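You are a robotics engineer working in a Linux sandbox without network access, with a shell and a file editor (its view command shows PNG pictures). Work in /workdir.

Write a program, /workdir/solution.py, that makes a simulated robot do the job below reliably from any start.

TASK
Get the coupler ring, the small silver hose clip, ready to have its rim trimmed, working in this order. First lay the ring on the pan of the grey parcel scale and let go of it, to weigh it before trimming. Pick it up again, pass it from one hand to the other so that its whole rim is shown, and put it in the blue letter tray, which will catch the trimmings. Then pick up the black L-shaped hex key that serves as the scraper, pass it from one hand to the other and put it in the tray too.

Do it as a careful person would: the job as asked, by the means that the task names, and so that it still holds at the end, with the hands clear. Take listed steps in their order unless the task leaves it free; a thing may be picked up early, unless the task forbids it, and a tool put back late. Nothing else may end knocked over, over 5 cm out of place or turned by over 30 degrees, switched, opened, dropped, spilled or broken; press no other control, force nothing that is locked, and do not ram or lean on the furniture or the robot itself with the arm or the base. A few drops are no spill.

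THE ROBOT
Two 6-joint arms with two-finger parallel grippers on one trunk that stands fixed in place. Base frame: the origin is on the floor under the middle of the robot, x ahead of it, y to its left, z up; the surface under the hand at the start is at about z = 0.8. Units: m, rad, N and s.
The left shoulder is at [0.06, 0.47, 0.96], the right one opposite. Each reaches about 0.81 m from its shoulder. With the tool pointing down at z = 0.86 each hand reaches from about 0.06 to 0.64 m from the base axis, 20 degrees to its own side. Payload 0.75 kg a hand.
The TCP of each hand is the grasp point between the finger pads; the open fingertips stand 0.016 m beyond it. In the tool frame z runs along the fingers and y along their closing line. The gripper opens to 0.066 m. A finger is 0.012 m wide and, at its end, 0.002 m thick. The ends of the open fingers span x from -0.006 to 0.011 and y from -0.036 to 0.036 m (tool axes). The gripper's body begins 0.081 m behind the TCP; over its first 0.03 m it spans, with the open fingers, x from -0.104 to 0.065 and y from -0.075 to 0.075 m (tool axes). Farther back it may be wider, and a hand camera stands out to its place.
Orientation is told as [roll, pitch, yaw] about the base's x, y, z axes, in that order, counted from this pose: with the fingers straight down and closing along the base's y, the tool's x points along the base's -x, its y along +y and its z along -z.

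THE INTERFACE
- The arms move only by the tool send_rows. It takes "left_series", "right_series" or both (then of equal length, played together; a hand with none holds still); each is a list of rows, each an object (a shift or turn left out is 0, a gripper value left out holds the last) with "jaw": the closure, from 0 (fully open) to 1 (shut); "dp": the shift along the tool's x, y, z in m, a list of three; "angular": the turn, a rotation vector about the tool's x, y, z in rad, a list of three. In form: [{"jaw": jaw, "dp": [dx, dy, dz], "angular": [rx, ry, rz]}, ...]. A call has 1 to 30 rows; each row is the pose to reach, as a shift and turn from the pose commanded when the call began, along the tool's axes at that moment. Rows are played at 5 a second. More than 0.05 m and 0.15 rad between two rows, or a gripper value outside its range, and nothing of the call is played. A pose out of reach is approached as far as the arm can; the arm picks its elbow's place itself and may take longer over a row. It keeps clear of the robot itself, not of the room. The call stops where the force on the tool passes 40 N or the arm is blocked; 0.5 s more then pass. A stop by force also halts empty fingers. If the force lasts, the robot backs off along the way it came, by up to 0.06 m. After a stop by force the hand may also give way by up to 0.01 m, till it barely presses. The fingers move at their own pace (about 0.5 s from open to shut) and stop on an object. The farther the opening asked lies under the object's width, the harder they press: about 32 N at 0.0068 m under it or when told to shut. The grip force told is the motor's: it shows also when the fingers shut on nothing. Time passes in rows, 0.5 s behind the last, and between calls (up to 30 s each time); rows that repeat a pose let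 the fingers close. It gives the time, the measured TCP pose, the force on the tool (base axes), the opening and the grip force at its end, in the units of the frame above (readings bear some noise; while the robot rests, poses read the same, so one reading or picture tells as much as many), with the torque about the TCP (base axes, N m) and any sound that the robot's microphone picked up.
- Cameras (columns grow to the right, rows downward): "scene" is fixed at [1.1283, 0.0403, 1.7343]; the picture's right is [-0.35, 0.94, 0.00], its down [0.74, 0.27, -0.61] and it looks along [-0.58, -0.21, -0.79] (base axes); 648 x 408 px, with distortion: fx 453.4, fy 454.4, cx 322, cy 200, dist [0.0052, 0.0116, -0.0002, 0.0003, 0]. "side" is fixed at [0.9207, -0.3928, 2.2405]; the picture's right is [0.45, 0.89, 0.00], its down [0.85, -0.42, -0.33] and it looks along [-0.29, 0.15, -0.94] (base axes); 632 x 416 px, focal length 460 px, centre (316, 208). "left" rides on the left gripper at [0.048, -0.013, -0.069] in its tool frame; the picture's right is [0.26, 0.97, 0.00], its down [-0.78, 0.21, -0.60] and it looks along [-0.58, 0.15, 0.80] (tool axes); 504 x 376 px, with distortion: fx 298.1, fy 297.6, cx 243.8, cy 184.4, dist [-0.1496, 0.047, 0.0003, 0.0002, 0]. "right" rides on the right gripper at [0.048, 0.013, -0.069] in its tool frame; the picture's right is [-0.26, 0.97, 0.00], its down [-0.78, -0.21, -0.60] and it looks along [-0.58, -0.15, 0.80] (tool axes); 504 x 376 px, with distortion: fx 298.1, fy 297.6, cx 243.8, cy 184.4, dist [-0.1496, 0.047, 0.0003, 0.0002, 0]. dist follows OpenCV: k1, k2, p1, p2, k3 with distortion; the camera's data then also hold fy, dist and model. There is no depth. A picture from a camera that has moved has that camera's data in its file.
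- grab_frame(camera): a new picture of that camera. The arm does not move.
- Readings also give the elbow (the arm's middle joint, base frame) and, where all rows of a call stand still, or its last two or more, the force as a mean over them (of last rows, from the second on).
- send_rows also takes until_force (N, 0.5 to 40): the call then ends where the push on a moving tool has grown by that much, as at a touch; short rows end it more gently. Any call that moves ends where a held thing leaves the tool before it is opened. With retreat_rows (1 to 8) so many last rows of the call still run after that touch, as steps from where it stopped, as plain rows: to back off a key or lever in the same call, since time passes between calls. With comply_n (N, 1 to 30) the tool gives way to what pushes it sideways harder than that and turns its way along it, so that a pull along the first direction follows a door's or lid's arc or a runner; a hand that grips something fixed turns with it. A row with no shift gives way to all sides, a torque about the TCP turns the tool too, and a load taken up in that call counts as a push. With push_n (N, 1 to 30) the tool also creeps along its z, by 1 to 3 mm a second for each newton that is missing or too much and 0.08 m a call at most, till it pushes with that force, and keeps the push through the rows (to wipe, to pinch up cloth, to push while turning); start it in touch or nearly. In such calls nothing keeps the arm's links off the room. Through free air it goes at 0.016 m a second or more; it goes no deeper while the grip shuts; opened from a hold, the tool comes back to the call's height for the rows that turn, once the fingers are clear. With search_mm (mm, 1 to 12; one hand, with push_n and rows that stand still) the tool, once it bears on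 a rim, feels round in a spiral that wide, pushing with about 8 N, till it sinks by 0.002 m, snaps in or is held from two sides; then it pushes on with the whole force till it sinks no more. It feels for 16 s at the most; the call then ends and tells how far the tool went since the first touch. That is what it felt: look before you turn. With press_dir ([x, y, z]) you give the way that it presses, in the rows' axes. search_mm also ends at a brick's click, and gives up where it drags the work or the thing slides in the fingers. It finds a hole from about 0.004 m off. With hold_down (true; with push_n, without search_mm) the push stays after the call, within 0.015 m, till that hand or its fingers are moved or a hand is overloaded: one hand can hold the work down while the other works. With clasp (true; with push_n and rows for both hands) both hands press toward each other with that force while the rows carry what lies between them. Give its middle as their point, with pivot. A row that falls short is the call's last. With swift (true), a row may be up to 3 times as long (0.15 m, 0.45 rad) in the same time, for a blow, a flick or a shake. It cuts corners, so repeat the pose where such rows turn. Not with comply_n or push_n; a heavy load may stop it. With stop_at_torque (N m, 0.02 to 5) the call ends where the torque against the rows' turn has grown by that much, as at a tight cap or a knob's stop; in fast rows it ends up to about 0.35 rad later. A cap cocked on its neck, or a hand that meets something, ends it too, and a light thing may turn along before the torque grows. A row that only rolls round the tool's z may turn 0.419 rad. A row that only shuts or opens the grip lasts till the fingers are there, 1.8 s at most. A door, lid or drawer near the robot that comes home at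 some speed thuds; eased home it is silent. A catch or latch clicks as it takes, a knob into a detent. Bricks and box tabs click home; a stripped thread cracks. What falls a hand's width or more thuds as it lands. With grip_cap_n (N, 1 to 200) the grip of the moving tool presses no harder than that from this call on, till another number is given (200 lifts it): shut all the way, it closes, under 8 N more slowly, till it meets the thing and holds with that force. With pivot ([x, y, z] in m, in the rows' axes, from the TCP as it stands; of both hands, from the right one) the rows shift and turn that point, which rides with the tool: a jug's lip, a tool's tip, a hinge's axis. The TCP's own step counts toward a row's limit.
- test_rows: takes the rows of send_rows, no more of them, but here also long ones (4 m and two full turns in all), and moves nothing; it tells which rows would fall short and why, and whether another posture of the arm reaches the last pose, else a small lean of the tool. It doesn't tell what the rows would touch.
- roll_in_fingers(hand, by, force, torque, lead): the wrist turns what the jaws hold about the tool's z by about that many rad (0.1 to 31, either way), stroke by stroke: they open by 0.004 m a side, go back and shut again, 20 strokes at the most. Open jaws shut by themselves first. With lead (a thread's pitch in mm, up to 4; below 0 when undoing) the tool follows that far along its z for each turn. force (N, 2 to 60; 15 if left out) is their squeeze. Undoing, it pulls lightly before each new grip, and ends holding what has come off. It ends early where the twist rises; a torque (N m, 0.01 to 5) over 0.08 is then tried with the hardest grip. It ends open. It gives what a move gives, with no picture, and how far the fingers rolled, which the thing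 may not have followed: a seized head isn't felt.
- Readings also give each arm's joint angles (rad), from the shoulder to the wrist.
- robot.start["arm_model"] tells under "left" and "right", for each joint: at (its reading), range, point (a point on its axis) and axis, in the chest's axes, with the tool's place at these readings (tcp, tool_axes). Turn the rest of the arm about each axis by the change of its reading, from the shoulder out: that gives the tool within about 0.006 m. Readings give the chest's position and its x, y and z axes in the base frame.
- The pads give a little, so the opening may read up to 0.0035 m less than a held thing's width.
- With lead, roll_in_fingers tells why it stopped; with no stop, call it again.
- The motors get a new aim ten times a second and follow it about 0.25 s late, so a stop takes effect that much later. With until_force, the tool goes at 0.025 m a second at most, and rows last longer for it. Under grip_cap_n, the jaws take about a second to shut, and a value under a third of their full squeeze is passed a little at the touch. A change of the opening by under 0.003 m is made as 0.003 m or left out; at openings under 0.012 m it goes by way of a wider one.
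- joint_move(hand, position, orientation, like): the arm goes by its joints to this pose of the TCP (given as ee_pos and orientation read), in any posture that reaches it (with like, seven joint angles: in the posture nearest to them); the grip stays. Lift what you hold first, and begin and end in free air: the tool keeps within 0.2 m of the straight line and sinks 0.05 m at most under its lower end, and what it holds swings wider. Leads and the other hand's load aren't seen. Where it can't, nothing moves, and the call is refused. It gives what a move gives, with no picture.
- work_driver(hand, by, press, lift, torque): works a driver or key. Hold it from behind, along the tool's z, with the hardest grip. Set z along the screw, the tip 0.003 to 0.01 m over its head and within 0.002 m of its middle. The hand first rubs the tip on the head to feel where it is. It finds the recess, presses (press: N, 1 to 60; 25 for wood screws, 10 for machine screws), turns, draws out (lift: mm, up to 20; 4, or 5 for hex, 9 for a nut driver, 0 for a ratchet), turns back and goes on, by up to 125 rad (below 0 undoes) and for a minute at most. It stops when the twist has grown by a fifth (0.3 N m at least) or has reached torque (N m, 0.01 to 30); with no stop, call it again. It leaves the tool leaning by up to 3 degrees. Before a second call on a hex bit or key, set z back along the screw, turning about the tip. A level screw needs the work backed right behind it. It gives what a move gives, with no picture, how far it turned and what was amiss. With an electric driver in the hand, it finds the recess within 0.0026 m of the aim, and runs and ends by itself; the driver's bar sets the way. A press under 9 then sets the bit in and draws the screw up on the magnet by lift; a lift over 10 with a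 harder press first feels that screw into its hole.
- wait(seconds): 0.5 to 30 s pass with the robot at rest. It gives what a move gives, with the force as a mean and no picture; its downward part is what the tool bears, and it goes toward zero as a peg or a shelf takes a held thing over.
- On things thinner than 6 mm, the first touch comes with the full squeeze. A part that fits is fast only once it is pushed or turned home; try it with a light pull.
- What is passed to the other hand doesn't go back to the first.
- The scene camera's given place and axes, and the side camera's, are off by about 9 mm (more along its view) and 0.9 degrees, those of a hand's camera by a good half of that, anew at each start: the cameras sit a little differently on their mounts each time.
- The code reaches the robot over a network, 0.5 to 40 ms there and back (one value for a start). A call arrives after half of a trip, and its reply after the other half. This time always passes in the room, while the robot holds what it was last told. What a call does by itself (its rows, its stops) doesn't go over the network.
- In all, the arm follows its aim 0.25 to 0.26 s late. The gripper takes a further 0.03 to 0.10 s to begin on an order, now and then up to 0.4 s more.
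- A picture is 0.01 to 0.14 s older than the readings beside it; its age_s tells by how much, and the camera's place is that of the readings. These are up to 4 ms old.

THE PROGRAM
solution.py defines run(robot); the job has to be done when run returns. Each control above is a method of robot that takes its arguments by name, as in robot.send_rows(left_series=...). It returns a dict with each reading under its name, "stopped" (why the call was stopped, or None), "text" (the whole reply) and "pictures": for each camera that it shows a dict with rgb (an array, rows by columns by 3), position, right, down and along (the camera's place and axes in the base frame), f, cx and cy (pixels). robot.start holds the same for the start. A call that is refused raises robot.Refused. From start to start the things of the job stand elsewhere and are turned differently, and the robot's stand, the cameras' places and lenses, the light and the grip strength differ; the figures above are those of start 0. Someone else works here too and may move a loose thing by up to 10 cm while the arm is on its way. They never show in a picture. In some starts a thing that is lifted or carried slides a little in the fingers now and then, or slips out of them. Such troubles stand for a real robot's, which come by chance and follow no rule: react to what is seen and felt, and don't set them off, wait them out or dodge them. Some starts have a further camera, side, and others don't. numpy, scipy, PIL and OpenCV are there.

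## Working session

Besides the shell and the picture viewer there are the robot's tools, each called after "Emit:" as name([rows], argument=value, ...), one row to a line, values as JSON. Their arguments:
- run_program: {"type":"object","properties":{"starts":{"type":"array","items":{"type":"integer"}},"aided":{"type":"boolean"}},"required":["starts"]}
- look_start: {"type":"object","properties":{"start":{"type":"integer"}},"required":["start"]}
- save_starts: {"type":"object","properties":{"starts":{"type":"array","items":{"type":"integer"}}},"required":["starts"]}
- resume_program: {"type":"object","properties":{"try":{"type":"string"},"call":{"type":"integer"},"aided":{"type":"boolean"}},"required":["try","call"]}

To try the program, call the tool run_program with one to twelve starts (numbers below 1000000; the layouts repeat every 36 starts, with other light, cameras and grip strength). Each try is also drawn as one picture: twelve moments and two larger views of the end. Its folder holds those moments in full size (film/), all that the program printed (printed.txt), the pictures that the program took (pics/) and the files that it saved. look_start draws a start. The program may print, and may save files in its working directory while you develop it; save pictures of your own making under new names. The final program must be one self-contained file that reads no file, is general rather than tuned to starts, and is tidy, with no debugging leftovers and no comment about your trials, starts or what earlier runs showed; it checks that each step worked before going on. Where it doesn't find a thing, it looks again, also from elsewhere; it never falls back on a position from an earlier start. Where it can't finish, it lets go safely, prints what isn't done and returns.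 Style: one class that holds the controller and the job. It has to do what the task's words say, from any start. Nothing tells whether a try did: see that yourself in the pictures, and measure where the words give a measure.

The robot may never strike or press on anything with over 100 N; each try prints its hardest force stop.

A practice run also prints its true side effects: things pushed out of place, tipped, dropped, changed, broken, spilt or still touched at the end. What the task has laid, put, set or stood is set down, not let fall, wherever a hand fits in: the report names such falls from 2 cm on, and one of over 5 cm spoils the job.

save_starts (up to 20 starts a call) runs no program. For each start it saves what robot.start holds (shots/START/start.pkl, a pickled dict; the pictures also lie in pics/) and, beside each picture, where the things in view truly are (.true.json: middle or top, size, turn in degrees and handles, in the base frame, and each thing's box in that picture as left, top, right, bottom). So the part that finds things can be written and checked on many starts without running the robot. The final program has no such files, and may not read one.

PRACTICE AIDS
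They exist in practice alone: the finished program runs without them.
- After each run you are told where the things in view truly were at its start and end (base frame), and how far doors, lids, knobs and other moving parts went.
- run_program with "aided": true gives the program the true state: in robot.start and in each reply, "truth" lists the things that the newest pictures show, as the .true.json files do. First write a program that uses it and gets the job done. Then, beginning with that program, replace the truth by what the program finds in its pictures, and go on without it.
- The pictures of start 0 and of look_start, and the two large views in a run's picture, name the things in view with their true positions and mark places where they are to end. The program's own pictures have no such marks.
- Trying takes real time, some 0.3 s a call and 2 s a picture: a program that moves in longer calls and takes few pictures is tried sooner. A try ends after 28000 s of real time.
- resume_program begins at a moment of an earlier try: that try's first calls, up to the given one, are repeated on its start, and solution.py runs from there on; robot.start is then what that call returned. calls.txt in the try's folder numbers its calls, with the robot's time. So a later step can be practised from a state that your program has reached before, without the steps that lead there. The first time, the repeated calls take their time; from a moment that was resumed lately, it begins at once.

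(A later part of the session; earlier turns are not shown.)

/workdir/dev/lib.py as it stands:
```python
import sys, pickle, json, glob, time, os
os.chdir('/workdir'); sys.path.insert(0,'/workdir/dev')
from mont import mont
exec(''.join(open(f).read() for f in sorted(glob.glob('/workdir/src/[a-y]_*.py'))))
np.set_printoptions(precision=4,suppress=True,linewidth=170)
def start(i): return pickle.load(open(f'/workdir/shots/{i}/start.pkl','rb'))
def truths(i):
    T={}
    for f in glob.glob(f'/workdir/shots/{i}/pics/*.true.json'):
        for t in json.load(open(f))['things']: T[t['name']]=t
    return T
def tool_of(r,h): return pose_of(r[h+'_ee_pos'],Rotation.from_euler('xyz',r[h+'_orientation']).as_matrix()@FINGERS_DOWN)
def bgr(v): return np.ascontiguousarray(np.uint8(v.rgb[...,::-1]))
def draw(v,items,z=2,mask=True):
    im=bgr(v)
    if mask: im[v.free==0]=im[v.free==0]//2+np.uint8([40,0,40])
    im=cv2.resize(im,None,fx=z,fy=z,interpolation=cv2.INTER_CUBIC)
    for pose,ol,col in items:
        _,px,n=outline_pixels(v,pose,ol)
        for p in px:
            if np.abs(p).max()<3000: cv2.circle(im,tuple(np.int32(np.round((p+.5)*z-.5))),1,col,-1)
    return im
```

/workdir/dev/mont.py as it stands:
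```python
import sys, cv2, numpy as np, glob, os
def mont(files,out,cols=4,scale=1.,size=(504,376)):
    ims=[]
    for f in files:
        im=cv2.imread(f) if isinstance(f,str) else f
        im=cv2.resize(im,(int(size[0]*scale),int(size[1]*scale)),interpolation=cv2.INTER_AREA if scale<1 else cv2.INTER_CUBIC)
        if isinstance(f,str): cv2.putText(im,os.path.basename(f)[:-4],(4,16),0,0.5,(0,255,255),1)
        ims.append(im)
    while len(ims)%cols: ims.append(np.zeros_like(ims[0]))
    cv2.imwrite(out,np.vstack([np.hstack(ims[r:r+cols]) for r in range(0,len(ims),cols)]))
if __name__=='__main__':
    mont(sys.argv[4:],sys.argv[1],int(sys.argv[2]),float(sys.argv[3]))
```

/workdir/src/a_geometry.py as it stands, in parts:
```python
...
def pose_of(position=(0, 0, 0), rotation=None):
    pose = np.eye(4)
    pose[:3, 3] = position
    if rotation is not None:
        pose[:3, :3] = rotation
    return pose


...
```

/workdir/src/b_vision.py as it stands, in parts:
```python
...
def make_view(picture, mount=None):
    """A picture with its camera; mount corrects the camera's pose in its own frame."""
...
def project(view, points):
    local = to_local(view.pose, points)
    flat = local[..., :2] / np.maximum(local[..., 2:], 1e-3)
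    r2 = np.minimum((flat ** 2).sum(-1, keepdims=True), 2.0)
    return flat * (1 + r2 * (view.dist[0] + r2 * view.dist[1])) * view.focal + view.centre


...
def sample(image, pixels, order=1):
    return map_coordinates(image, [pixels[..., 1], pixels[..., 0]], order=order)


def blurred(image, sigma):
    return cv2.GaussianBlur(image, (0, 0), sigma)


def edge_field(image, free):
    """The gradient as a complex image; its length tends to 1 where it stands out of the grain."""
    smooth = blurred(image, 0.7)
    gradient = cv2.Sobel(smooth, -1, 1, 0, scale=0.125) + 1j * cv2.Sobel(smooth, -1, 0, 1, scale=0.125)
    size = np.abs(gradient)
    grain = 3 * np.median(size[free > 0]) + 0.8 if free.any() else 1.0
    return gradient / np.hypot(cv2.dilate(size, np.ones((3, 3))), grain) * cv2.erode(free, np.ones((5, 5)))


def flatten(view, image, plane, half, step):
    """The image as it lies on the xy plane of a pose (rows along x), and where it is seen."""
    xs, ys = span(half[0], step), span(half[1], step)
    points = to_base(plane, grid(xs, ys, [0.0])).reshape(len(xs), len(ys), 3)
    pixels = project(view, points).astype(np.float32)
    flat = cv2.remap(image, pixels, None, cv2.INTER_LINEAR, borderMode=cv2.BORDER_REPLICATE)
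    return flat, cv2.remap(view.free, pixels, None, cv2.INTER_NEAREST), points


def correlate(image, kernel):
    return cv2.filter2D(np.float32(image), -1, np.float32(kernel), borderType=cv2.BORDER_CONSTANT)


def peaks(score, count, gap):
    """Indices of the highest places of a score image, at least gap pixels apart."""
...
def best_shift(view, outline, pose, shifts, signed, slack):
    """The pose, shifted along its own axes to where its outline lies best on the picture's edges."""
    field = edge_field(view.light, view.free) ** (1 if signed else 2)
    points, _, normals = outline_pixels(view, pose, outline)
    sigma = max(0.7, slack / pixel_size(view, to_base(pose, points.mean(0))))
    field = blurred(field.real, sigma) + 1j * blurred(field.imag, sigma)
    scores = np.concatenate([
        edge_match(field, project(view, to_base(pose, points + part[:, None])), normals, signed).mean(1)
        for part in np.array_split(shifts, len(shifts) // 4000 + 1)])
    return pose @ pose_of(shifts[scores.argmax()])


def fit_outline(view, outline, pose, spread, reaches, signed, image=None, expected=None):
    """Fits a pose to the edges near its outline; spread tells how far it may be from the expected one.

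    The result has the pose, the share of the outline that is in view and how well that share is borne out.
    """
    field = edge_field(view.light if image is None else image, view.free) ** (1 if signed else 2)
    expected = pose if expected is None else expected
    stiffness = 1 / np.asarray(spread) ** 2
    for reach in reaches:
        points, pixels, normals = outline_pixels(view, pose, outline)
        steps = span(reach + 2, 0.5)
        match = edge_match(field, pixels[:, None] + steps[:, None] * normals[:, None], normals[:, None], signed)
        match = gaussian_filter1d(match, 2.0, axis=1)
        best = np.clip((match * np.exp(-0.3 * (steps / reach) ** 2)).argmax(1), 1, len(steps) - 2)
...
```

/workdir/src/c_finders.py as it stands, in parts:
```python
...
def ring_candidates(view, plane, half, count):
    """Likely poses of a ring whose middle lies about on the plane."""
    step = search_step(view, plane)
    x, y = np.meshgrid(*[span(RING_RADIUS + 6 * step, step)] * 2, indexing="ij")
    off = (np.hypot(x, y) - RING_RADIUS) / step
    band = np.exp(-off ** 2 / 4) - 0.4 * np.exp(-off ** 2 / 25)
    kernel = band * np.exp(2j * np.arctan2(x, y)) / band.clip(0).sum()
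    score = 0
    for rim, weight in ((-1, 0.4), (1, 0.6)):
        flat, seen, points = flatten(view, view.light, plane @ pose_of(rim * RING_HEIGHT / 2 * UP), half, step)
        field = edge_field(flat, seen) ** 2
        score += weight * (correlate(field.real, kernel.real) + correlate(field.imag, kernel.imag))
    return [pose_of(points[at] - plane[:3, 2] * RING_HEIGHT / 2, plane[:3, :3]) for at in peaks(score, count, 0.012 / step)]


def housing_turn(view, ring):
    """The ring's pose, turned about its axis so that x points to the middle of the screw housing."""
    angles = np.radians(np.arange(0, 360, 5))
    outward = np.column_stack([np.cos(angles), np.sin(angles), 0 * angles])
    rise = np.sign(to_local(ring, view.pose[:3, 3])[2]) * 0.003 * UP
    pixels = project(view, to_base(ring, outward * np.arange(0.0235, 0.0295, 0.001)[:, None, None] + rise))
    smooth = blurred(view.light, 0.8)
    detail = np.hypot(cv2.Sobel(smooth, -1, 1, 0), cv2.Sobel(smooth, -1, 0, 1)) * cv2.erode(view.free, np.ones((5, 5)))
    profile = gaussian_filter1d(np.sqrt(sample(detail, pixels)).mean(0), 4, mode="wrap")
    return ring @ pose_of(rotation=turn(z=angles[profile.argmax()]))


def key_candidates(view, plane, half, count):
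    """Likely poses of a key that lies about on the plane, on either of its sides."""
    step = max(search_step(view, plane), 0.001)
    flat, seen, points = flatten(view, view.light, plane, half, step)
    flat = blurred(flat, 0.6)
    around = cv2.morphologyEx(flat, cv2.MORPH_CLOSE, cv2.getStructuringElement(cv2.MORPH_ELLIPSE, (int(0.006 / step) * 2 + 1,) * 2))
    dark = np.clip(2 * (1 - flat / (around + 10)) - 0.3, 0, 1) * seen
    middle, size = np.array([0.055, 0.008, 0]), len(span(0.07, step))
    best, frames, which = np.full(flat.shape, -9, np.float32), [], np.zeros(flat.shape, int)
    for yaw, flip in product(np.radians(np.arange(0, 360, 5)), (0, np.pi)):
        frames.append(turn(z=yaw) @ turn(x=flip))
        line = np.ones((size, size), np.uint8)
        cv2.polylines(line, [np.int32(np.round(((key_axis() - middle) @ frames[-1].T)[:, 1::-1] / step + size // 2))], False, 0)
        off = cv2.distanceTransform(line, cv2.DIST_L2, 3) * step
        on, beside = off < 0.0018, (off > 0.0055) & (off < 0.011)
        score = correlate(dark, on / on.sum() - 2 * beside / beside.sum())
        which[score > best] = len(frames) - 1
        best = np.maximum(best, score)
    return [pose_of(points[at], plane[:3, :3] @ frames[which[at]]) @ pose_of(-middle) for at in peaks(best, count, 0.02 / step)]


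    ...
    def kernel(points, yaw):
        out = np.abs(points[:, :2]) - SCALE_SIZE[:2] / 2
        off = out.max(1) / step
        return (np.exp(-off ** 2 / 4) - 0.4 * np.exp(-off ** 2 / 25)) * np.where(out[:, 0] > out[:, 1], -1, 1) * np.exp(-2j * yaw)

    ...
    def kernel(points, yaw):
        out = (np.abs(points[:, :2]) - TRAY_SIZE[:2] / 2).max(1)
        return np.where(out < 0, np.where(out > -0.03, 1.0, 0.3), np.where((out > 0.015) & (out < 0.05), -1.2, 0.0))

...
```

View /workdir/v/a.png

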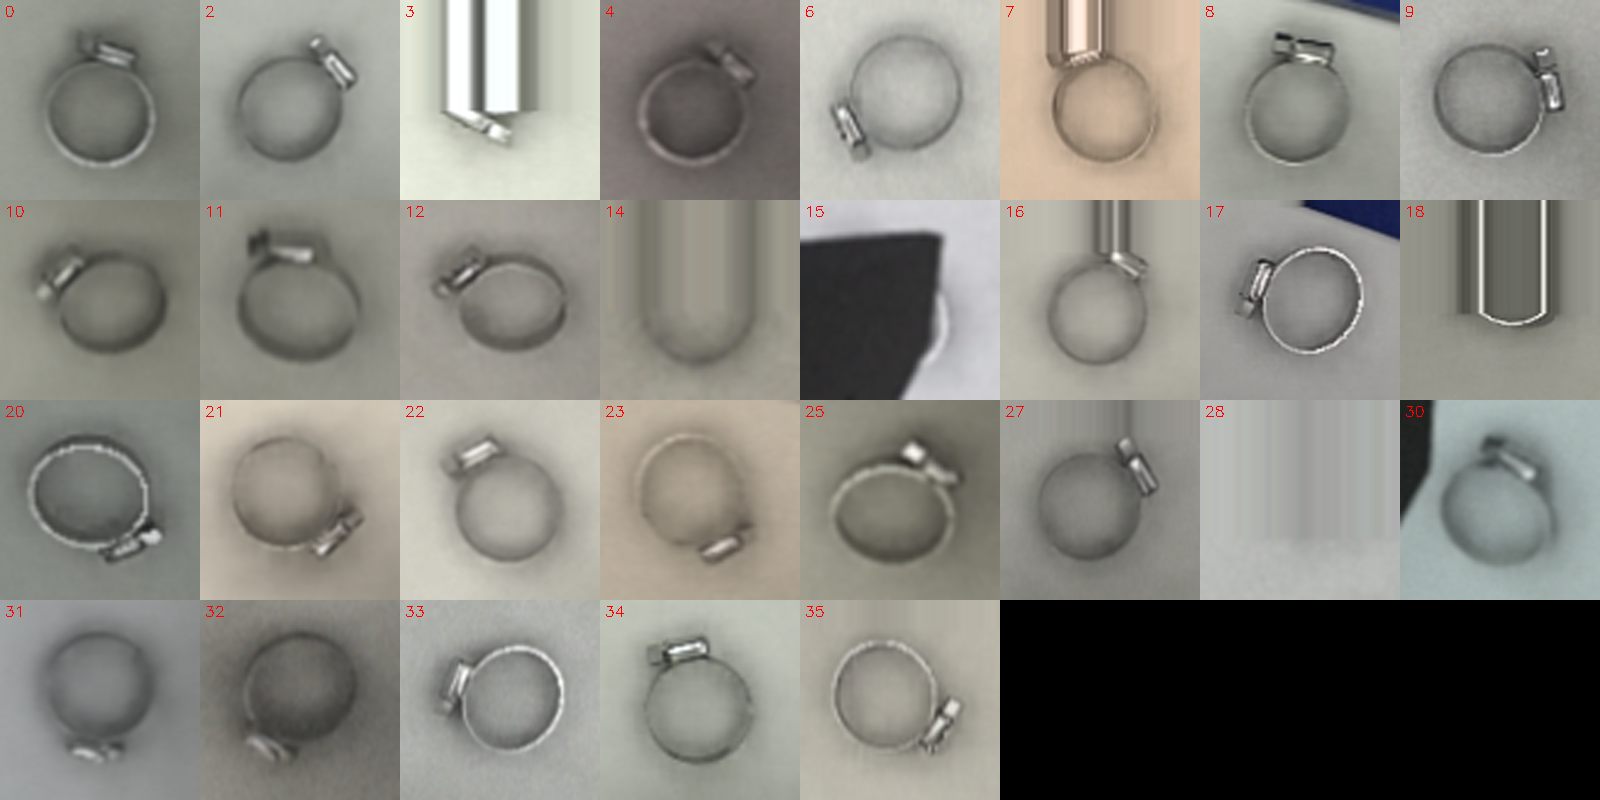

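View /workdir/v/b.png

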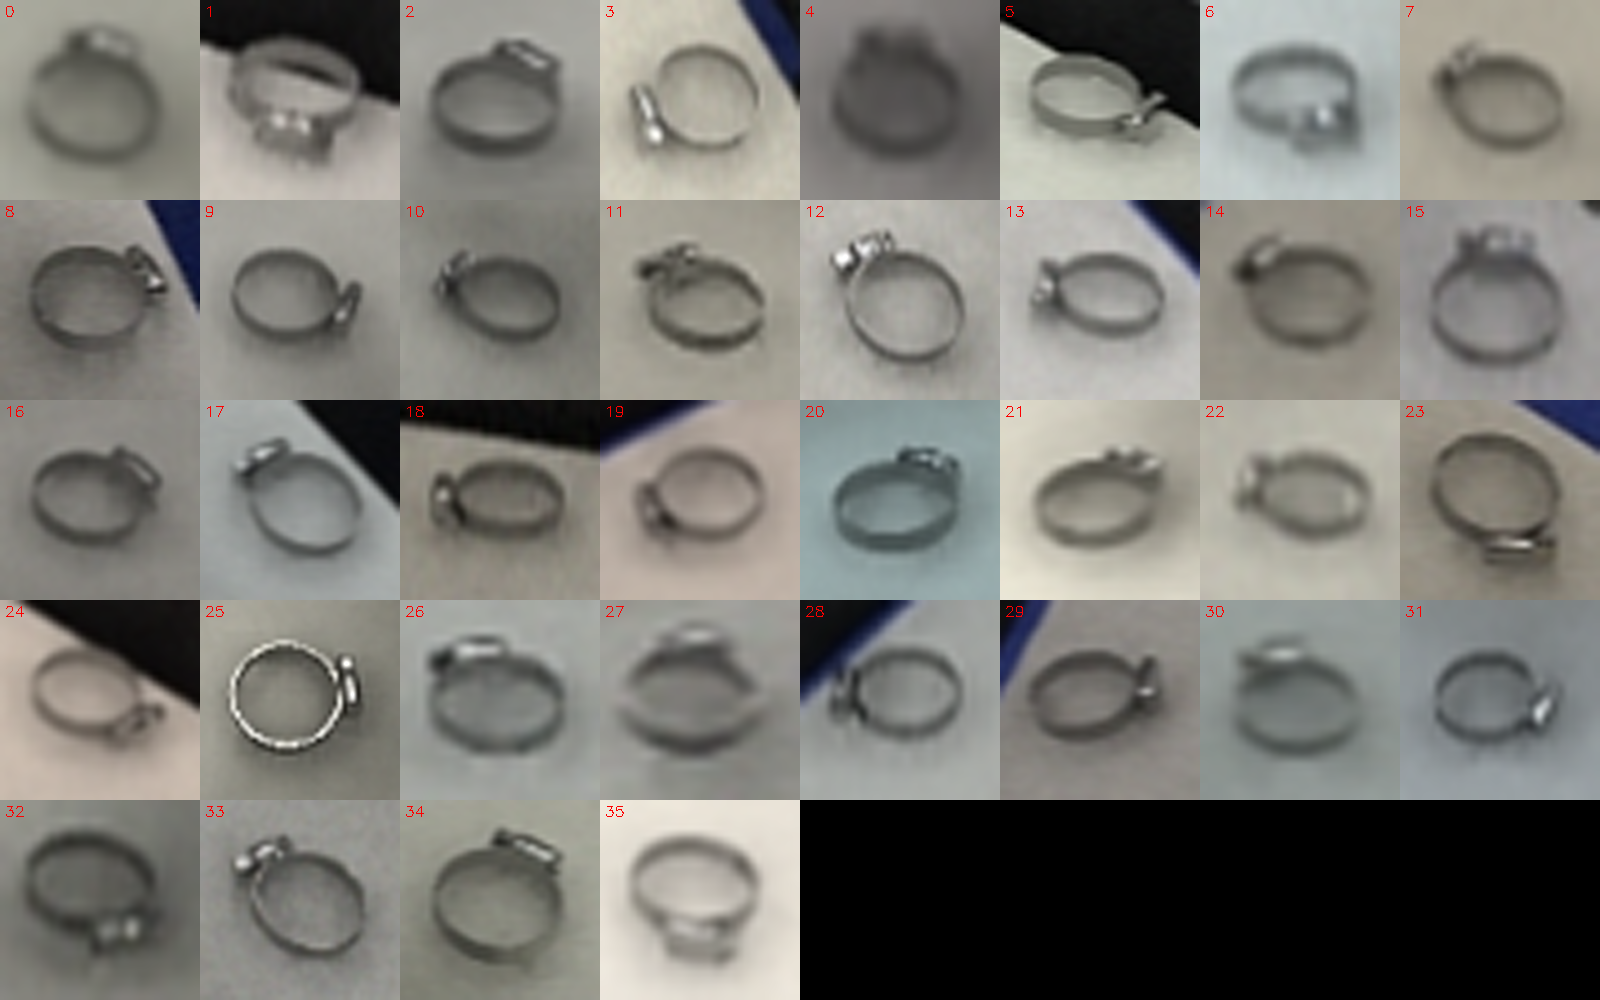

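```bash
cd /workdir; python3 - <<'EOF'
s=open('src/b_vision.py').read()
a=s.index('def edge_field');b=s.index('def flatten')
s=s[:a]+'''def gradient_of(image):
    return cv2.Sobel(image, -1, 1, 0, scale=0.125) + 1j * cv2.Sobel(image, -1, 0, 1, scale=0.125)


def edge_field(image, free, signed):
    """Edge normals as a complex image whose length tends to 1 where they stand out of the grain.

    Unsigned, it has the doubled angle and answers to thin lines as well as to steps.
    """
    smooth = blurred(image, 0.7)
    field = gradient_of(smooth)
    if not signed:
        xx, xy, yy = (cv2.Sobel(smooth, -1, 2 - k, k, scale=0.25) for k in range(3))
        field = field ** 2 + 1.5 * (xx - yy + 2j * xy) * (xx + yy)
    size = np.abs(field) if signed else np.sqrt(np.abs(field))
    grain = 2 * np.median(size[free > 0]) + 0.6 if free.any() else 1.0
    contrast = np.hypot(cv2.dilate(size, np.ones((3, 3))), grain)
    return field / contrast ** (1 if signed else 2) * cv2.erode(free, np.ones((5, 5)))


'''+s[b:]
s=s.replace("edge_field(view.light, view.free) ** (1 if signed else 2)","edge_field(view.light, view.free, signed)").replace("edge_field(view.light if image is None else image, view.free) ** (1 if signed else 2)","edge_field(view.light if image is None else image, view.free, signed)")
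open('src/b_vision.py','w').write(s)
s=open('src/c_finders.py').read()
s=s.replace("edge_field(flat, seen) ** 2","edge_field(flat, seen, False)")
a=s.index("    score = 0\n");b=s.index("def housing_turn")
s=s[:a]+'''    flat, seen, points = flatten(view, view.light, plane, half, step)
    field = edge_field(flat, seen, False)
    score = correlate(field.real, kernel.real) + correlate(field.imag, kernel.imag)
    return [pose_of(points[at], plane[:3, :3]) for at in peaks(score, count, 0.025 / step)]


'''+s[b:]
s=s.replace("band = np.exp(-off ** 2 / 4) - 0.4 * np.exp(-off ** 2 / 25)\n    kernel","band = np.exp(-off ** 2 / 6) - 0.3 * np.exp(-off ** 2 / 40)\n    kernel").replace("RING_RADIUS + 6 * step","RING_RADIUS + 10 * step")
s=s.replace("np.arange(0.0235, 0.0295, 0.001)","np.arange(0.0245, 0.029, 0.001)")
s=s.replace('''    smooth = blurred(view.light, 0.8)
    detail = np.hypot(cv2.Sobel(smooth, -1, 1, 0), cv2.Sobel(smooth, -1, 0, 1)) * cv2.erode(view.free, np.ones((5, 5)))
    profile = gaussian_filter1d(np.sqrt(sample(detail, pixels)).mean(0), 4, mode="wrap")''','''    detail = np.abs(gradient_of(blurred(view.light, 0.7))) * cv2.erode(view.free, np.ones((5, 5)))
    profile = gaussian_filter1d(np.sqrt(sample(detail, pixels).mean(0)), 4, mode="wrap")''')
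open('src/c_finders.py','w').write(s)
EOF
python3 dev/t_find.py ring scene; python3 dev/t_find.py ring left
```

```text
0   12 0.56 1.00 |  149 0.44 1.00 |  468 0.49 1.00 |  297 0.25 1.00 [-10.   7.   0.] yaw 25 up 1 0.2s
1   23 0.38 1.00 |  272 0.16 1.00 |  209 0.23 1.00 |  140 0.25 1.00 [-23.  -2.  -0.] yaw 69 up 1 0.2s
2   15 0.59 1.00 |  460 0.29 1.00 |  355 0.32 1.00 |  460 0.12 1.00 [ -8. -13.   0.] yaw 58 up 1 0.1s
3    7 0.49 1.00 |  362 0.32 1.00 |   60 0.27 1.00 |  414 0.25 1.00 [-6. -2. -0.] yaw 24 up 1 0.2s
4   15 0.52 1.00 |  503 0.42 1.00 |  453 0.33 1.00 |  306 0.41 1.00 [-12.  -7.   1.] yaw 11 up 1 0.1s
5   39 0.61 1.00 |  320 0.28 1.00 |  375 0.21 1.00 |  239 0.22 1.00 [36. 15. -1.] yaw 139 up 1 0.2s
6   14 0.33 1.00 |  341 0.24 1.00 |  169 0.16 1.00 |  265 0.25 1.00 [12.  7.  1.] yaw 11 up 1 0.1s
7   22 0.55 1.00 |  387 0.36 1.00 |  188 0.28 1.00 |  114 0.28 1.00 [22. -0.  0.] yaw 40 up 1 0.1s
8    4 0.52 1.00 |  760 0.29 1.00 |  458 0.15 1.00 |  762 0.30 1.00 [ 2.  4. -0.] yaw 1 up 1 0.1s
9   11 0.65 1.00 |  394 0.25 1.00 |  444 0.17 1.00 |  350 0.23 1.00 [-8.  7. -0.] yaw 27 up 1 0.2s
10   31 0.49 1.00 |  533 0.26 1.00 |  464 0.21 1.00 |  574 0.25 1.00 [-25. -18.   0.] yaw 120 up 1 0.3s
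11   17 0.52 1.00 |  409 0.35 1.00 |  380 0.22 1.00 |  144 0.17 1.00 [14.  9.  0.] yaw 23 up 1 0.3s
12   39 0.53 1.00 |  506 0.18 1.00 |  453 0.27 1.00 |  297 0.22 1.00 [-37.  12.  -0.] yaw 5 up 1 0.3s
13   64 0.52 1.00 |  489 0.17 1.00 |  397 0.34 1.00 |  426 0.33 1.00 [-51. -39.   0.] yaw 84 up 1 0.3s
14    5 0.51 1.00 |  368 0.38 1.00 |  231 0.39 1.00 |  315 0.33 1.00 [4. 3. 0.] yaw -34 up 1 0.2s
15   25 0.53 1.00 |  225 0.33 1.00 |  262 0.34 1.00 |  235 0.37 1.00 [ 21. -15.  -0.] yaw -10 up 1 0.1s
16   25 0.61 1.00 |  419 0.20 1.00 |  470 0.10 1.00 |  386 0.38 1.00 [-13. -22.   0.] yaw 67 up 1 0.1s
17   14 0.42 1.00 |   77 0.29 1.00 |  354 0.26 1.00 |  372 0.19 1.00 [10. 10.  0.] yaw -73 up 1 0.1s
18   27 0.53 1.00 |  317 0.22 1.00 |  304 0.18 1.00 |  169 0.24 1.00 [-26.  -7.  -0.] yaw -103 up 1 0.1s
19   18 0.57 1.00 |  221 0.48 1.00 |  329 0.39 1.00 |  250 0.33 1.00 [-18.  -2.   0.] yaw 47 up 1 0.2s
20   10 0.67 1.00 |  542 0.19 1.00 |  386 0.13 1.00 |  567 0.36 1.00 [-8.  6.  0.] yaw -153 up 1 0.1s
21   10 0.58 1.00 |  107 0.21 1.00 |  232 0.23 1.00 |  332 0.25 1.00 [-10.  -3.   0.] yaw 55 up 1 0.1s
22    8 0.49 1.00 |  252 0.28 1.00 |  356 0.27 1.00 |  278 0.30 1.00 [ 7. -5.  0.] yaw -68 up 1 0.1s
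23   21 0.61 1.00 |  243 0.36 1.00 |  220 0.37 1.00 |  260 0.35 1.00 [-21.  -2.   0.] yaw 3 up 1 0.1s
24   23 0.46 1.00 |  294 0.21 1.00 |  231 0.29 1.00 |  245 0.31 1.00 [ 20. -11.   0.] yaw 28 up 1 0.2s
25   23 0.49 1.00 |  379 0.20 1.00 |  522 0.19 1.00 |  415 0.36 1.00 [-1. 23.  0.] yaw -106 up 1 0.2s
26   17 0.51 1.00 |  421 0.33 1.00 |  379 0.33 1.00 |  200 0.21 1.00 [16.  6.  0.] yaw -43 up 1 0.1s
27   25 0.42 1.00 |  366 0.30 1.00 |  149 0.22 1.00 |  313 0.23 1.00 [ 23. -11.  -0.] yaw -176 up 1 0.1s
28    7 0.50 1.00 |  319 0.39 1.00 |  185 0.38 1.00 |  261 0.33 1.00 [ 6.  4. -0.] yaw -94 up 1 0.1s
29   30 0.45 1.00 |  190 0.29 1.00 |  297 0.28 1.00 |  461 0.17 1.00 [-22.  20.   0.] yaw -54 up 1 0.1s
30   18 0.51 1.00 |  338 0.29 1.00 |  283 0.35 1.00 |  318 0.41 1.00 [ -0. -18.   0.] yaw -11 up 1 0.2s
31   15 0.50 1.00 |  222 0.37 1.00 |  233 0.43 1.00 |  116 0.34 1.00 [  9. -12.   0.] yaw -20 up 1 0.1s
32    6 0.36 1.00 |  225 0.32 1.00 |  462 0.29 1.00 |  423 0.33 1.00 [-5.  4.  0.] yaw -36 up 1 0.2s
33   14 0.52 1.00 |  209 0.27 1.00 |  478 0.31 1.00 |  437 0.26 1.00 [ -9. -10.  -0.] yaw 15 up 1 0.1s
34   27 0.58 1.00 |  416 0.31 1.00 |  346 0.36 1.00 |  377 0.31 1.00 [-20. -17.  -0.] yaw 9 up 1 0.1s
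35   10 0.41 1.00 |  746 0.32 1.00 |  314 0.25 1.00 |  789 0.40 1.00 [ 5. -9.  0.] yaw 20 up 1 0.1s
0    8 0.62 1.00 |  110 0.15 1.00 |  141 0.15 1.00 |  193 0.20 0.71 [-8. -1.  1.] yaw -0 up 1 0.1s
2    8 0.61 1.00 |  139 0.11 1.00 |  193 0.27 0.41 |  159 0.42 0.28 [7. 4. 3.] yaw -7 up 1 0.2s
4   16 0.58 1.00 |  127 0.32 1.00 |  195 0.14 1.00 |  164 0.22 0.69 [-16.  -2.   0.] yaw 11 up 1 0.2s
6   18 0.56 1.00 |   77 0.28 1.00 |  157 0.18 1.00 |  126 0.20 1.00 [ 6. 17. -2.] yaw 6 up 1 0.2s
7   10 0.61 1.00 |  186 0.13 1.00 |  153 0.38 0.48 |  192 0.12 1.00 [-3. -9. -2.] yaw 20 up 1 0.1s
8   23 0.55 1.00 |  164 0.33 0.93 |  180 0.11 1.00 |   54 0.20 1.00 [-23.  -6.   0.] yaw 6 up 1 0.1s
9   12 0.58 1.00 |  185 0.15 1.00 |  222 0.31 0.34 |   44 0.10 1.00 [ -2. -12.   2.] yaw -3 up 1 0.1s
10   20 0.66 1.00 |  176 0.20 0.90 |   55 0.17 1.00 |  172 0.13 1.00 [-10.  17.  -0.] yaw 25 up 1 0.1s
11   16 0.65 1.00 |  148 0.11 1.00 |   48 0.09 0.57 |  187 0.17 0.45 [14. -8. -2.] yaw 3 up 1 0.1s
12   28 0.60 1.00 |  163 0.20 1.00 |  216 0.24 0.50 |  198 0.16 1.00 [-27.  -8.  -3.] yaw 15 up 1 0.1s
15  115 0.30 1.00 |  154 0.23 1.00 |   92 0.32 1.00 |  115 0.24 1.00 [-68. -62.  -0.] yaw -5 up 1 0.2s
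16    5 0.69 1.00 |  147 0.26 0.91 |   47 0.18 0.61 |  131 0.11 1.00 [ 4.  2. -1.] yaw 12 up 1 0.1s
17   25 0.57 1.00 |   83 0.14 1.00 |   98 0.19 0.60 |  130 0.13 1.00 [17. 19.  1.] yaw 2 up 1 0.1s
20    4 0.46 1.00 |  131 0.16 1.00 |  200 0.19 1.00 |  129 0.33 0.66 [ 1. -1.  4.] yaw 142 up 1 0.1s
21    3 0.51 1.00 |   81 0.34 0.64 |   38 0.12 1.00 |  145 0.13 1.00 [-1. -1. -3.] yaw -85 up 1 0.1s
22    7 0.64 1.00 |  154 0.63 0.36 |  158 0.15 1.00 |  127 0.11 0.84 [ 6. -0.  3.] yaw -3 up 1 0.1s
23   24 0.53 1.00 |  178 0.54 0.60 |   29 0.23 1.00 |   75 0.18 1.00 [  1. -24.   1.] yaw 3 up 1 0.2s
25   18 0.43 1.00 |  104 0.31 1.00 |   81 0.18 1.00 |  216 0.07 1.00 [17. -4.  4.] yaw 34 up 1 0.1s
27    9 0.58 1.00 |  126 0.24 1.00 |  169 0.12 1.00 |   86 0.13 1.00 [-8. -1. -4.] yaw -1 up 1 0.1s
30   10 0.67 1.00 |  137 0.20 1.00 |  156 0.17 1.00 |  166 0.18 1.00 [ 5.  8. -3.] yaw -1 up 1 0.1s
31   33 0.64 1.00 |  137 0.16 0.81 |  116 0.12 0.85 |   58 0.09 1.00 [-27. -19.   2.] yaw 5 up 1 0.1s
32    9 0.49 1.00 |   34 0.09 1.00 |   30 0.08 1.00 |   51 0.12 1.00 [-0. -8.  3.] yaw -6 up 1 0.1s
33   24 0.59 1.00 |  196 0.39 0.78 |  171 0.17 1.00 |  161 0.16 1.00 [13. 20. -3.] yaw -0 up 1 0.2s
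34   22 0.58 1.00 |   80 0.34 0.80 |  102 0.15 1.00 |  142 0.18 0.84 [15. 16.  2.] yaw 4 up 1 0.2s
35   12 0.64 1.00 |  155 0.16 1.00 |  146 0.17 0.74 |  144 0.15 1.00 [  2. -12.  -2.] yaw 10 up 1 0.2s
```

```bash
cd /workdir; python3 dev/t_find.py key scene; python3 dev/t_find.py key left;python3 dev/t_find.py scale scene; python3 dev/t_find.py tray scene
```

```text
0   13 0.82 1.00 |   93 0.64 1.00 |   84 0.54 1.00 |   14 0.61 1.00 [-10.   9.   1.] yaw 1 up 1 1.6s
1   17 0.89 1.00 |   92 0.66 1.00 |   80 0.56 1.00 |   19 0.60 1.00 [-17.   3.   0.] yaw 1 up 1 1.9s
2   23 0.82 1.00 |   84 0.61 1.00 |   74 0.57 1.00 |  390 0.63 1.00 [-18. -15.   1.] yaw 1 up 1 1.7s
3    9 0.85 1.00 |   84 0.69 1.00 |  140 0.51 1.00 |   86 0.47 1.00 [-8. -4.  0.] yaw 0 up 1 1.7s
4   16 0.80 1.00 |   79 0.58 1.00 |   20 0.57 1.00 |   63 0.51 1.00 [-13.  -9.   0.] yaw 0 up 1 1.7s
5   35 0.84 1.00 |   76 0.62 1.00 |   72 0.65 1.00 |  617 0.70 1.00 [32. 15.  0.] yaw -1 up 1 1.9s
6   19 0.80 1.00 |   93 0.64 1.00 |  193 0.65 1.00 |   82 0.61 1.00 [19.  0.  1.] yaw 1 up 1 1.6s
7   26 0.83 1.00 |   78 0.63 1.00 |  192 0.71 1.00 |  147 0.60 1.00 [26.  2.  1.] yaw 0 up 1 1.7s
8    4 0.88 1.00 |   94 0.65 1.00 |   83 0.58 1.00 |   16 0.54 1.00 [-0.  4.  0.] yaw -1 up 1 1.7s
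9   15 0.60 1.00 |   78 0.52 1.00 |  247 0.61 1.00 |  256 0.58 1.00 [ 4. 15.  1.] yaw -1 up 1 1.8s
10  234 0.48 1.00 |  214 0.53 1.00 |  410 0.45 1.00 |  314 0.31 1.00 [  13. -214.    0.] yaw 92 up 1 1.7s
11   35 0.62 1.00 |   51 0.52 1.00 |   46 0.48 1.00 |   39 0.39 1.00 [32.  1. 13.] yaw -1 up 1 1.7s
12   50 0.85 1.00 |  357 0.40 1.00 |  194 0.41 1.00 |  309 0.43 1.00 [-50.   9.   1.] yaw 0 up 1 1.7s
13   66 0.85 1.00 |  411 0.26 1.00 |  325 0.26 1.00 |  355 0.23 1.00 [-49. -44.   1.] yaw -1 up 1 1.7s
14    7 0.82 1.00 |   89 0.62 1.00 |   78 0.52 1.00 |  191 0.64 1.00 [-2.  6.  1.] yaw 1 up 1 1.6s
15   27 0.80 1.00 |  114 0.63 1.00 |  101 0.49 1.00 |  381 0.56 1.00 [ 21. -18.   0.] yaw -0 up 1 1.7s
16   36 0.90 1.00 |   96 0.67 1.00 |   37 0.70 1.00 |   83 0.58 1.00 [-20. -30.   1.] yaw -1 up 1 1.8s
17   17 0.86 1.00 |  107 0.63 1.00 |  588 0.62 0.85 |  123 0.49 1.00 [12. 12.  0.] yaw -2 up 1 1.6s
18   22 0.87 1.00 |  115 0.65 1.00 |  102 0.56 1.00 |   98 0.57 1.00 [-20.  -9.   1.] yaw -1 up 1 1.6s
19   15 0.83 1.00 |   81 0.60 1.00 |   70 0.55 1.00 |    7 0.50 1.00 [-6.  4.  0.] yaw 0 up -1 1.7s
20   12 0.89 1.00 |  103 0.68 1.00 |  209 0.49 1.00 |  241 0.50 1.00 [-6. 11.  1.] yaw -0 up 1 1.6s
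21   10 0.84 1.00 |  250 0.60 1.00 |  234 0.51 1.00 |  269 0.45 1.00 [-10.   2.   0.] yaw 1 up 1 1.6s
22    4 0.80 1.00 |   96 0.64 1.00 |   12 0.52 1.00 |   83 0.53 1.00 [-3. -2.  1.] yaw 1 up 1 1.7s
23   15 0.87 1.00 |  106 0.64 1.00 |    9 0.61 1.00 |   95 0.54 1.00 [-9.  1.  1.] yaw 1 up -1 1.6s
24   24 0.82 1.00 |  492 0.63 1.00 |  421 0.63 1.00 |   67 0.60 1.00 [24. -4.  1.] yaw 1 up 1 1.6s
25   29 0.89 1.00 |  114 0.61 1.00 |  104 0.49 1.00 |  190 0.55 1.00 [ 2. 28.  0.] yaw 0 up 1 1.6s
26  614 0.63 1.00 |  701 0.63 1.00 |   19 0.68 1.00 |  153 0.44 1.00 [18.  6.  0.] yaw 0 up 1 1.6s
27   14 0.77 1.00 |  102 0.57 1.00 |   92 0.55 1.00 |   24 0.49 1.00 [13. -5.  1.] yaw 1 up 1 1.6s
28    7 0.79 1.00 |   98 0.57 1.00 |   88 0.54 1.00 |  194 0.66 1.00 [4. 6. 0.] yaw 2 up 1 1.7s
29   24 0.83 1.00 |  404 0.67 1.00 |  309 0.58 1.00 |  411 0.59 1.00 [-13.  20.   0.] yaw 0 up 1 1.8s
30   17 0.89 1.00 |  722 0.61 1.00 |  644 0.60 1.00 |  574 0.64 1.00 [ -8. -15.   1.] yaw 0 up 1 1.6s
31   22 0.84 1.00 |   89 0.65 1.00 |   76 0.54 1.00 |  638 0.62 1.00 [ 15. -16.   1.] yaw 0 up 1 1.8s
32    6 0.78 1.00 |   89 0.60 1.00 |  387 0.60 1.00 |  334 0.61 1.00 [6. 3. 0.] yaw -1 up 1 1.6s
33   15 0.86 1.00 |  105 0.65 1.00 |   89 0.52 1.00 |   26 0.51 1.00 [ -9. -13.   1.] yaw 1 up 1 1.7s
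34   30 0.90 1.00 |   86 0.64 1.00 |   65 0.53 1.00 |   32 0.68 1.00 [-21. -21.   1.] yaw 1 up 1 1.8s
35    7 0.84 1.00 |  378 0.65 1.00 |  461 0.61 1.00 |   91 0.62 1.00 [ 7. -1.  1.] yaw -1 up 1 1.7s
0  138 0.62 0.98 |  125 0.62 0.92 |  132 0.76 0.62 |  122 0.62 1.00 [ -18. -121.   -1.] yaw 145 up 1 0.9s
1   24 0.87 1.00 |  113 0.63 1.00 |   99 0.52 1.00 |   36 0.66 0.74 [-10. -22.   2.] yaw 1 up 1 0.9s
2   17 0.88 0.85 |  135 0.60 1.00 |   67 0.61 0.96 |   89 0.77 0.64 [-1. 16.  3.] yaw -1 up 1 0.8s
3    6 0.91 0.68 |  175 0.52 0.76 |  103 0.70 0.53 |  164 0.69 0.52 [-1. -6. -1.] yaw -3 up 1 1.0s
4   18 0.91 0.71 |  116 0.48 1.00 |   13 0.45 0.92 |   81 0.79 0.50 [12. -5.  3.] yaw 0 up -1 1.3s
5   13 0.67 0.95 |   91 0.64 0.96 |  143 0.71 0.83 |  134 0.67 0.91 [ 2. 12.  4.] yaw -2 up -1 1.4s
6   18 0.90 1.00 |  108 0.64 1.00 |   83 0.64 1.00 |   28 0.57 1.00 [ 8. 15. -7.] yaw -3 up 1 1.1s
9   47 0.37 0.87 |    9 0.91 0.34 |   51 0.37 0.90 |   93 0.55 0.60 [ 2. -9.  1.] yaw -1 up 1 1.0s
14   11 0.92 1.00 |   83 0.64 1.00 |  123 0.59 1.00 |  133 0.57 0.95 [ 3.  9. -6.] yaw -1 up 1 0.8s
15   30 0.92 0.78 |  153 0.60 0.91 |   94 0.55 1.00 |  117 0.50 1.00 [  1. -30.   4.] yaw -2 up 1 0.9s
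16    6 0.92 0.86 |   91 0.66 1.00 |   76 0.52 1.00 |   12 0.56 1.00 [ 5.  3. -1.] yaw 1 up 1 0.9s
17   61 0.65 1.00 |   57 0.66 0.95 |   33 0.89 0.61 |   48 0.84 0.73 [20. 25. -6.] yaw -2 up 1 0.9s
18   14 0.88 1.00 |   89 0.64 1.00 |   78 0.55 1.00 |   16 0.62 0.82 [ 10. -10.   1.] yaw -1 up 1 0.9s
19   15 0.91 0.90 |  108 0.60 0.97 |   23 0.57 1.00 |   93 0.82 0.60 [13.  6.  1.] yaw 6 up 1 1.0s
21   61 0.57 1.00 |  118 0.65 0.82 |    7 0.91 0.84 |   64 0.54 1.00 [-2.  7. -1.] yaw -4 up 1 0.9s
23   16 0.92 1.00 |   92 0.68 1.00 |   77 0.55 1.00 |   19 0.62 1.00 [  7. -14.   3.] yaw 1 up 1 0.7s
24   35 0.86 0.86 |  132 0.66 1.00 |  116 0.54 1.00 |   49 0.55 1.00 [-35.   2.   3.] yaw -3 up 1 0.8s
25    7 0.91 1.00 |  114 0.67 0.84 |  186 0.62 1.00 |   84 0.66 1.00 [ 3. -7. -0.] yaw -4 up 1 0.9s
27   11 0.89 0.89 |  183 0.58 0.97 |  144 0.55 1.00 |  147 0.54 1.00 [-10.   6.  -1.] yaw -1 up 1 1.0s
28   13 0.90 1.00 |   98 0.61 1.00 |   98 0.66 1.00 |  113 0.62 1.00 [-9.  8. -6.] yaw -0 up 1 0.9s
29   10 0.93 1.00 |   89 0.64 1.00 |   75 0.56 1.00 |   14 0.53 1.00 [10.  0. -2.] yaw -4 up 1 0.7s
31  135 0.63 0.99 |  126 0.69 0.86 |  134 0.76 0.63 |  130 0.73 0.54 [ -26. -124.   -1.] yaw 156 up 1 1.3s
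33   17 0.92 1.00 |   77 0.67 1.00 |   65 0.60 1.00 |  172 0.66 0.93 [ 9. 14.  0.] yaw -2 up 1 1.1s
34   18 0.90 0.93 |  104 0.66 1.00 |   12 0.54 1.00 |   91 0.54 1.00 [10.  7.  3.] yaw -3 up -1 1.0s
0   13 0.83 1.00 |  322 0.43 1.00 |  333 0.42 1.00 |  195 0.44 1.00 [-13.   1.  -1.] yaw 1 up 1 1.0s
1   20 0.74 1.00 |  204 0.48 1.00 |  177 0.44 1.00 |  275 0.36 1.00 [-19.   5.  -1.] yaw 1 up 1 0.9s
2   28 0.84 1.00 |  576 0.39 1.00 |  600 0.42 1.00 |  183 0.45 1.00 [-18. -21.  -2.] yaw -1 up 1 1.0s
3    7 0.77 1.00 |   96 0.41 1.00 |   27 0.45 1.00 |   39 0.39 1.00 [-7. -3.  1.] yaw -1 up 1 1.2s
4   22 0.79 1.00 |  206 0.44 1.00 |  326 0.40 1.00 |  178 0.43 1.00 [-21.  -7.  -1.] yaw 0 up 1 0.9s
5   50 0.65 1.00 |  182 0.45 1.00 |  164 0.45 1.00 |   60 0.43 1.00 [42. 27. -1.] yaw -1 up 1 1.0s
6   21 0.85 1.00 |  209 0.51 1.00 |   32 0.56 1.00 |   26 0.48 1.00 [21.  1. -1.] yaw 0 up 1 0.9s
7  187 0.44 1.00 |   30 0.72 1.00 |   63 0.26 1.00 |  166 0.43 1.00 [28. 10. -1.] yaw -0 up 1 0.8s
8   48 0.47 1.00 |  206 0.42 1.00 |    8 0.70 1.00 |  181 0.44 1.00 [ 3.  7. -0.] yaw -1 up 1 0.9s
9   17 0.84 1.00 |  201 0.43 1.00 |  209 0.47 1.00 |  179 0.48 1.00 [-14.  11.  -0.] yaw -2 up 1 0.9s
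10  316 0.49 1.00 |  298 0.47 1.00 |   51 0.84 1.00 |  617 0.44 1.00 [-39. -32.  -2.] yaw 1 up 1 1.0s
11   24 0.75 1.00 |  295 0.44 1.00 |  327 0.41 1.00 |   46 0.39 1.00 [19. 14. -1.] yaw -1 up 1 0.9s
12   56 0.83 1.00 |   84 0.45 1.00 |   82 0.42 1.00 |  215 0.45 1.00 [-56.  -0.  -2.] yaw -1 up 1 0.8s
13  112 0.40 1.00 |  102 0.59 1.00 |  202 0.43 1.00 |   78 0.39 1.00 [-72. -31.  -1.] yaw -90 up 1 0.9s
14    7 0.70 1.00 |  203 0.25 1.00 |  193 0.37 1.00 |  207 0.35 1.00 [-7. -0. -1.] yaw 0 up 1 0.8s
15   27 0.75 1.00 |    9 0.44 1.00 |  228 0.45 1.00 |   35 0.48 1.00 [-6.  6. -1.] yaw 90 up 1 0.8s
16  262 0.46 1.00 |  233 0.46 1.00 |   57 0.43 1.00 |  271 0.41 1.00 [-54. -18.  -1.] yaw 90 up 1 0.8s
17   21 0.80 1.00 |  197 0.42 1.00 |  170 0.48 1.00 |  196 0.46 1.00 [15. 15. -1.] yaw -1 up 1 0.9s
18   24 0.68 1.00 |  583 0.42 1.00 |  220 0.45 1.00 |  607 0.42 1.00 [-17. -18.  -1.] yaw 1 up 1 0.9s
19   17 0.79 1.00 |   65 0.47 1.00 |  299 0.36 1.00 |  293 0.41 1.00 [-15.  -9.  -1.] yaw 1 up 1 0.8s
20   13 0.75 1.00 |   40 0.56 1.00 |  232 0.40 1.00 |  203 0.41 1.00 [-6. 12. -1.] yaw 0 up 1 0.9s
21   14 0.83 1.00 |   59 0.55 1.00 |  107 0.41 1.00 |   88 0.36 1.00 [-14.   1.  -2.] yaw -2 up 1 0.9s
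22    4 0.74 1.00 |  199 0.46 1.00 |  174 0.44 1.00 |   38 0.40 1.00 [ 2. -4. -0.] yaw -0 up 1 0.8s
23   27 0.71 1.00 |   73 0.44 1.00 |  216 0.40 1.00 |  281 0.41 1.00 [-24. -10.  -1.] yaw 0 up 1 0.8s
24   27 0.85 1.00 |   24 0.51 1.00 |   26 0.45 1.00 |  184 0.45 1.00 [-24.  -0.  -1.] yaw 1 up 1 0.8s
25   36 0.81 1.00 |   53 0.46 1.00 |   55 0.54 1.00 |   65 0.37 1.00 [ 7. 35. -2.] yaw 0 up 1 0.8s
26   23 0.77 1.00 |   34 0.43 1.00 |   41 0.45 1.00 |  424 0.39 1.00 [21.  7. -1.] yaw 1 up 1 0.9s
27   19 0.66 1.00 |  174 0.42 1.00 |   41 0.39 1.00 |  271 0.38 1.00 [19. -4. -1.] yaw 0 up 1 0.9s
28    7 0.67 1.00 |   49 0.39 1.00 |   77 0.30 1.00 |   33 0.36 1.00 [-4.  6. -1.] yaw 0 up 1 0.9s
29   59 0.52 1.00 |   20 0.76 1.00 |  387 0.34 1.00 |  374 0.48 1.00 [-14.  13.  -1.] yaw 1 up 1 0.8s
30   16 0.78 1.00 |  187 0.47 1.00 |  303 0.40 1.00 |  299 0.36 1.00 [ -7. -15.  -0.] yaw 0 up 1 0.8s
31   23 0.74 1.00 |   36 0.40 1.00 |   43 0.33 1.00 |   67 0.26 1.00 [ 11. -20.  -0.] yaw 1 up 1 0.8s
32    4 0.69 1.00 |  205 0.38 1.00 |   32 0.40 1.00 |  179 0.37 1.00 [ 4.  1. -0.] yaw -0 up 1 0.8s
33   18 0.72 1.00 |  207 0.46 1.00 |  235 0.46 1.00 |  324 0.41 1.00 [ -6. -17.  -0.] yaw 1 up 1 0.8s
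34   54 0.42 1.00 |  253 0.45 1.00 |  224 0.46 1.00 |   40 0.71 1.00 [-29. -28.  -1.] yaw 1 up 1 0.8s
35   22 0.60 1.00 |   12 0.69 1.00 |  219 0.42 1.00 |  285 0.45 1.00 [11. -3. -1.] yaw 0 up 1 0.8s
0   13 0.69 1.00 |   51 0.24 1.00 |   17 0.17 1.00 |   34 0.23 1.00 [-11.   5.  -2.] yaw 0 up 1 0.4s
1   30 0.36 0.99 |   16 0.71 0.94 |   46 0.57 0.93 |   65 0.11 1.00 [-15.  -1.  -1.] yaw 0 up 1 0.4s
2  100 0.11 1.00 |   41 0.20 0.81 |   69 0.17 0.90 |  111 0.11 1.00 [-41.  -1.  -0.] yaw 0 up 1 0.4s
3   14 0.93 1.00 |   50 0.43 1.00 |   11 0.73 1.00 |   40 0.42 1.00 [-9. -6. -2.] yaw -1 up 1 0.4s
4   12 0.88 1.00 |   47 0.41 1.00 |   11 0.84 1.00 |   44 0.46 1.00 [-8. -6.  1.] yaw -0 up 1 0.4s
5   10 0.24 0.79 |   34 0.24 0.86 |   32 0.55 0.70 |   27 0.23 0.76 [ 9. -4. -0.] yaw -0 up 1 0.4s
6   19 0.93 1.00 |   18 0.74 1.00 |   36 0.49 1.00 |   35 0.30 1.00 [18.  5. -1.] yaw 1 up 1 0.4s
7    6 0.40 1.00 |   29 0.32 1.00 |   27 0.33 1.00 |   70 0.40 1.00 [ 3.  6. -1.] yaw 2 up 1 0.4s
8    8 0.74 1.00 |    7 0.73 1.00 |   53 0.24 1.00 |   44 0.24 1.00 [-6. -4. -0.] yaw -1 up 1 0.4s
9   16 0.75 1.00 |   31 0.64 1.00 |   58 0.67 0.85 |   45 0.12 1.00 [-15.  -4.  -2.] yaw -1 up 1 0.4s
10   34 0.76 0.78 |   79 0.30 1.00 |   99 0.22 0.96 |   63 0.27 1.00 [-24. -24.  -3.] yaw -0 up 1 0.4s
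11   18 0.59 1.00 |   35 0.26 1.00 |   65 0.22 1.00 |   84 0.24 1.00 [ 9. 15. -1.] yaw -2 up 1 0.4s
12   41 0.70 0.84 |   47 0.64 0.86 |   50 0.69 0.78 |   77 0.19 0.93 [-41.  -1.  -3.] yaw -1 up 1 0.5s
13   73 0.22 1.00 |   41 0.95 1.00 |   68 0.20 1.00 |   96 0.42 1.00 [-26. -32.   2.] yaw -0 up 1 0.5s
14   10 0.58 1.00 |   16 0.52 1.00 |   39 0.44 1.00 |   38 0.24 1.00 [ 1. 10. -0.] yaw -1 up 1 0.4s
15   27 0.64 1.00 |   30 0.62 1.00 |   56 0.53 0.99 |   45 0.35 1.00 [ 13. -24.   0.] yaw 0 up 1 0.5s
16   68 0.47 1.00 |   33 0.95 1.00 |  102 0.44 1.00 |   21 0.58 0.74 [20. -2.  2.] yaw 0 up 1 0.4s
17    8 0.82 1.00 |    8 0.81 1.00 |   50 0.30 1.00 |   12 0.63 1.00 [ 7.  2. -0.] yaw -1 up 1 0.5s
18   79 0.10 0.90 |   44 0.16 0.80 |   50 0.18 0.82 |  117 0.22 1.00 [-44.   4.   0.] yaw 1 up 1 0.5s
19   10 0.70 1.00 |   36 0.59 1.00 |   31 0.47 1.00 |   40 0.25 1.00 [-8.  5. -1.] yaw 1 up 1 0.5s
20    3 0.48 1.00 |   24 0.24 1.00 |   32 0.14 1.00 |   36 0.18 1.00 [ 1. -2. -1.] yaw -0 up 1 0.4s
21   13 0.76 1.00 |   18 0.53 1.00 |   42 0.29 1.00 |    6 0.70 1.00 [-5. -3. -1.] yaw -1 up 1 0.6s
22   10 0.53 1.00 |   49 0.41 1.00 |   26 0.51 1.00 |   45 0.18 1.00 [-10.  -1.  -0.] yaw -1 up 1 0.4s
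23   17 0.92 0.75 |   12 0.38 0.72 |   66 0.38 0.91 |   58 0.14 1.00 [  3. -12.   0.] yaw -7 up 1 0.5s
24   18 0.26 0.68 |   45 0.27 0.74 |   78 0.21 0.88 |   68 0.42 0.90 [ -0. -18.  -0.] yaw -0 up 1 0.4s
25   26 0.48 1.00 |   69 0.22 1.00 |    9 0.48 1.00 |   37 0.34 1.00 [ 2.  9. -0.] yaw 0 up 1 0.4s
26   20 0.87 1.00 |   18 0.84 1.00 |   56 0.43 1.00 |   20 0.91 1.00 [ 8. 16.  0.] yaw 1 up 1 0.4s
27    4 0.66 1.00 |   38 0.31 1.00 |    7 0.62 1.00 |   23 0.37 1.00 [ 1.  3. -1.] yaw -0 up 1 0.4s
28   11 0.74 1.00 |   22 0.70 1.00 |   28 0.62 1.00 |   19 0.47 1.00 [ 2. 11. -1.] yaw 0 up 1 0.4s
29   27 0.94 1.00 |   28 0.94 1.00 |   68 0.44 1.00 |   77 0.11 1.00 [-8. 25. -2.] yaw 1 up 1 0.4s
30   30 0.44 1.00 |   20 0.51 1.00 |   60 0.37 1.00 |   56 0.30 1.00 [-19.   5.  -2.] yaw 0 up 1 0.4s
31   20 0.74 1.00 |   21 0.75 1.00 |   26 0.68 1.00 |   37 0.35 1.00 [20.  1. -2.] yaw 0 up 1 0.4s
32   12 0.51 1.00 |   20 0.49 1.00 |   38 0.41 1.00 |   34 0.17 1.00 [-8.  9.  0.] yaw -0 up 1 0.4s
33   18 0.89 1.00 |   16 0.85 1.00 |   61 0.39 1.00 |   93 0.36 1.00 [ -2. -16.   0.] yaw 0 up 1 0.4s
34   75 0.43 1.00 |   29 0.93 1.00 |   30 0.94 1.00 |   19 0.41 1.00 [12. 14. -1.] yaw 1 up 1 0.4s
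35   10 0.77 1.00 |   46 0.25 1.00 |   38 0.19 1.00 |   53 0.09 1.00 [ 9. -2.  2.] yaw 0 up 1 0.4s
```

```bash
cd /workdir; python3 - <<'EOF'
exec(open('/workdir/dev/lib.py').read())
ims=[]
for i in (9,10,11,26,32,13):
    s=start(i);v=make_view(s['pictures']['scene']);c=project(v,np.array(truths(i)['hex key']['centre']))
    ims.append(cv2.resize(cv2.getRectSubPix(bgr(v),(160,120),tuple(c)),(504,376),interpolation=cv2.INTER_CUBIC))
for i in (2,5,13,18,24,7): ims.append(bgr(make_view(start(i)['pictures']['scene'])))
mont(ims,'v/a.png',3)
EOF
```

```text
(no output)
```

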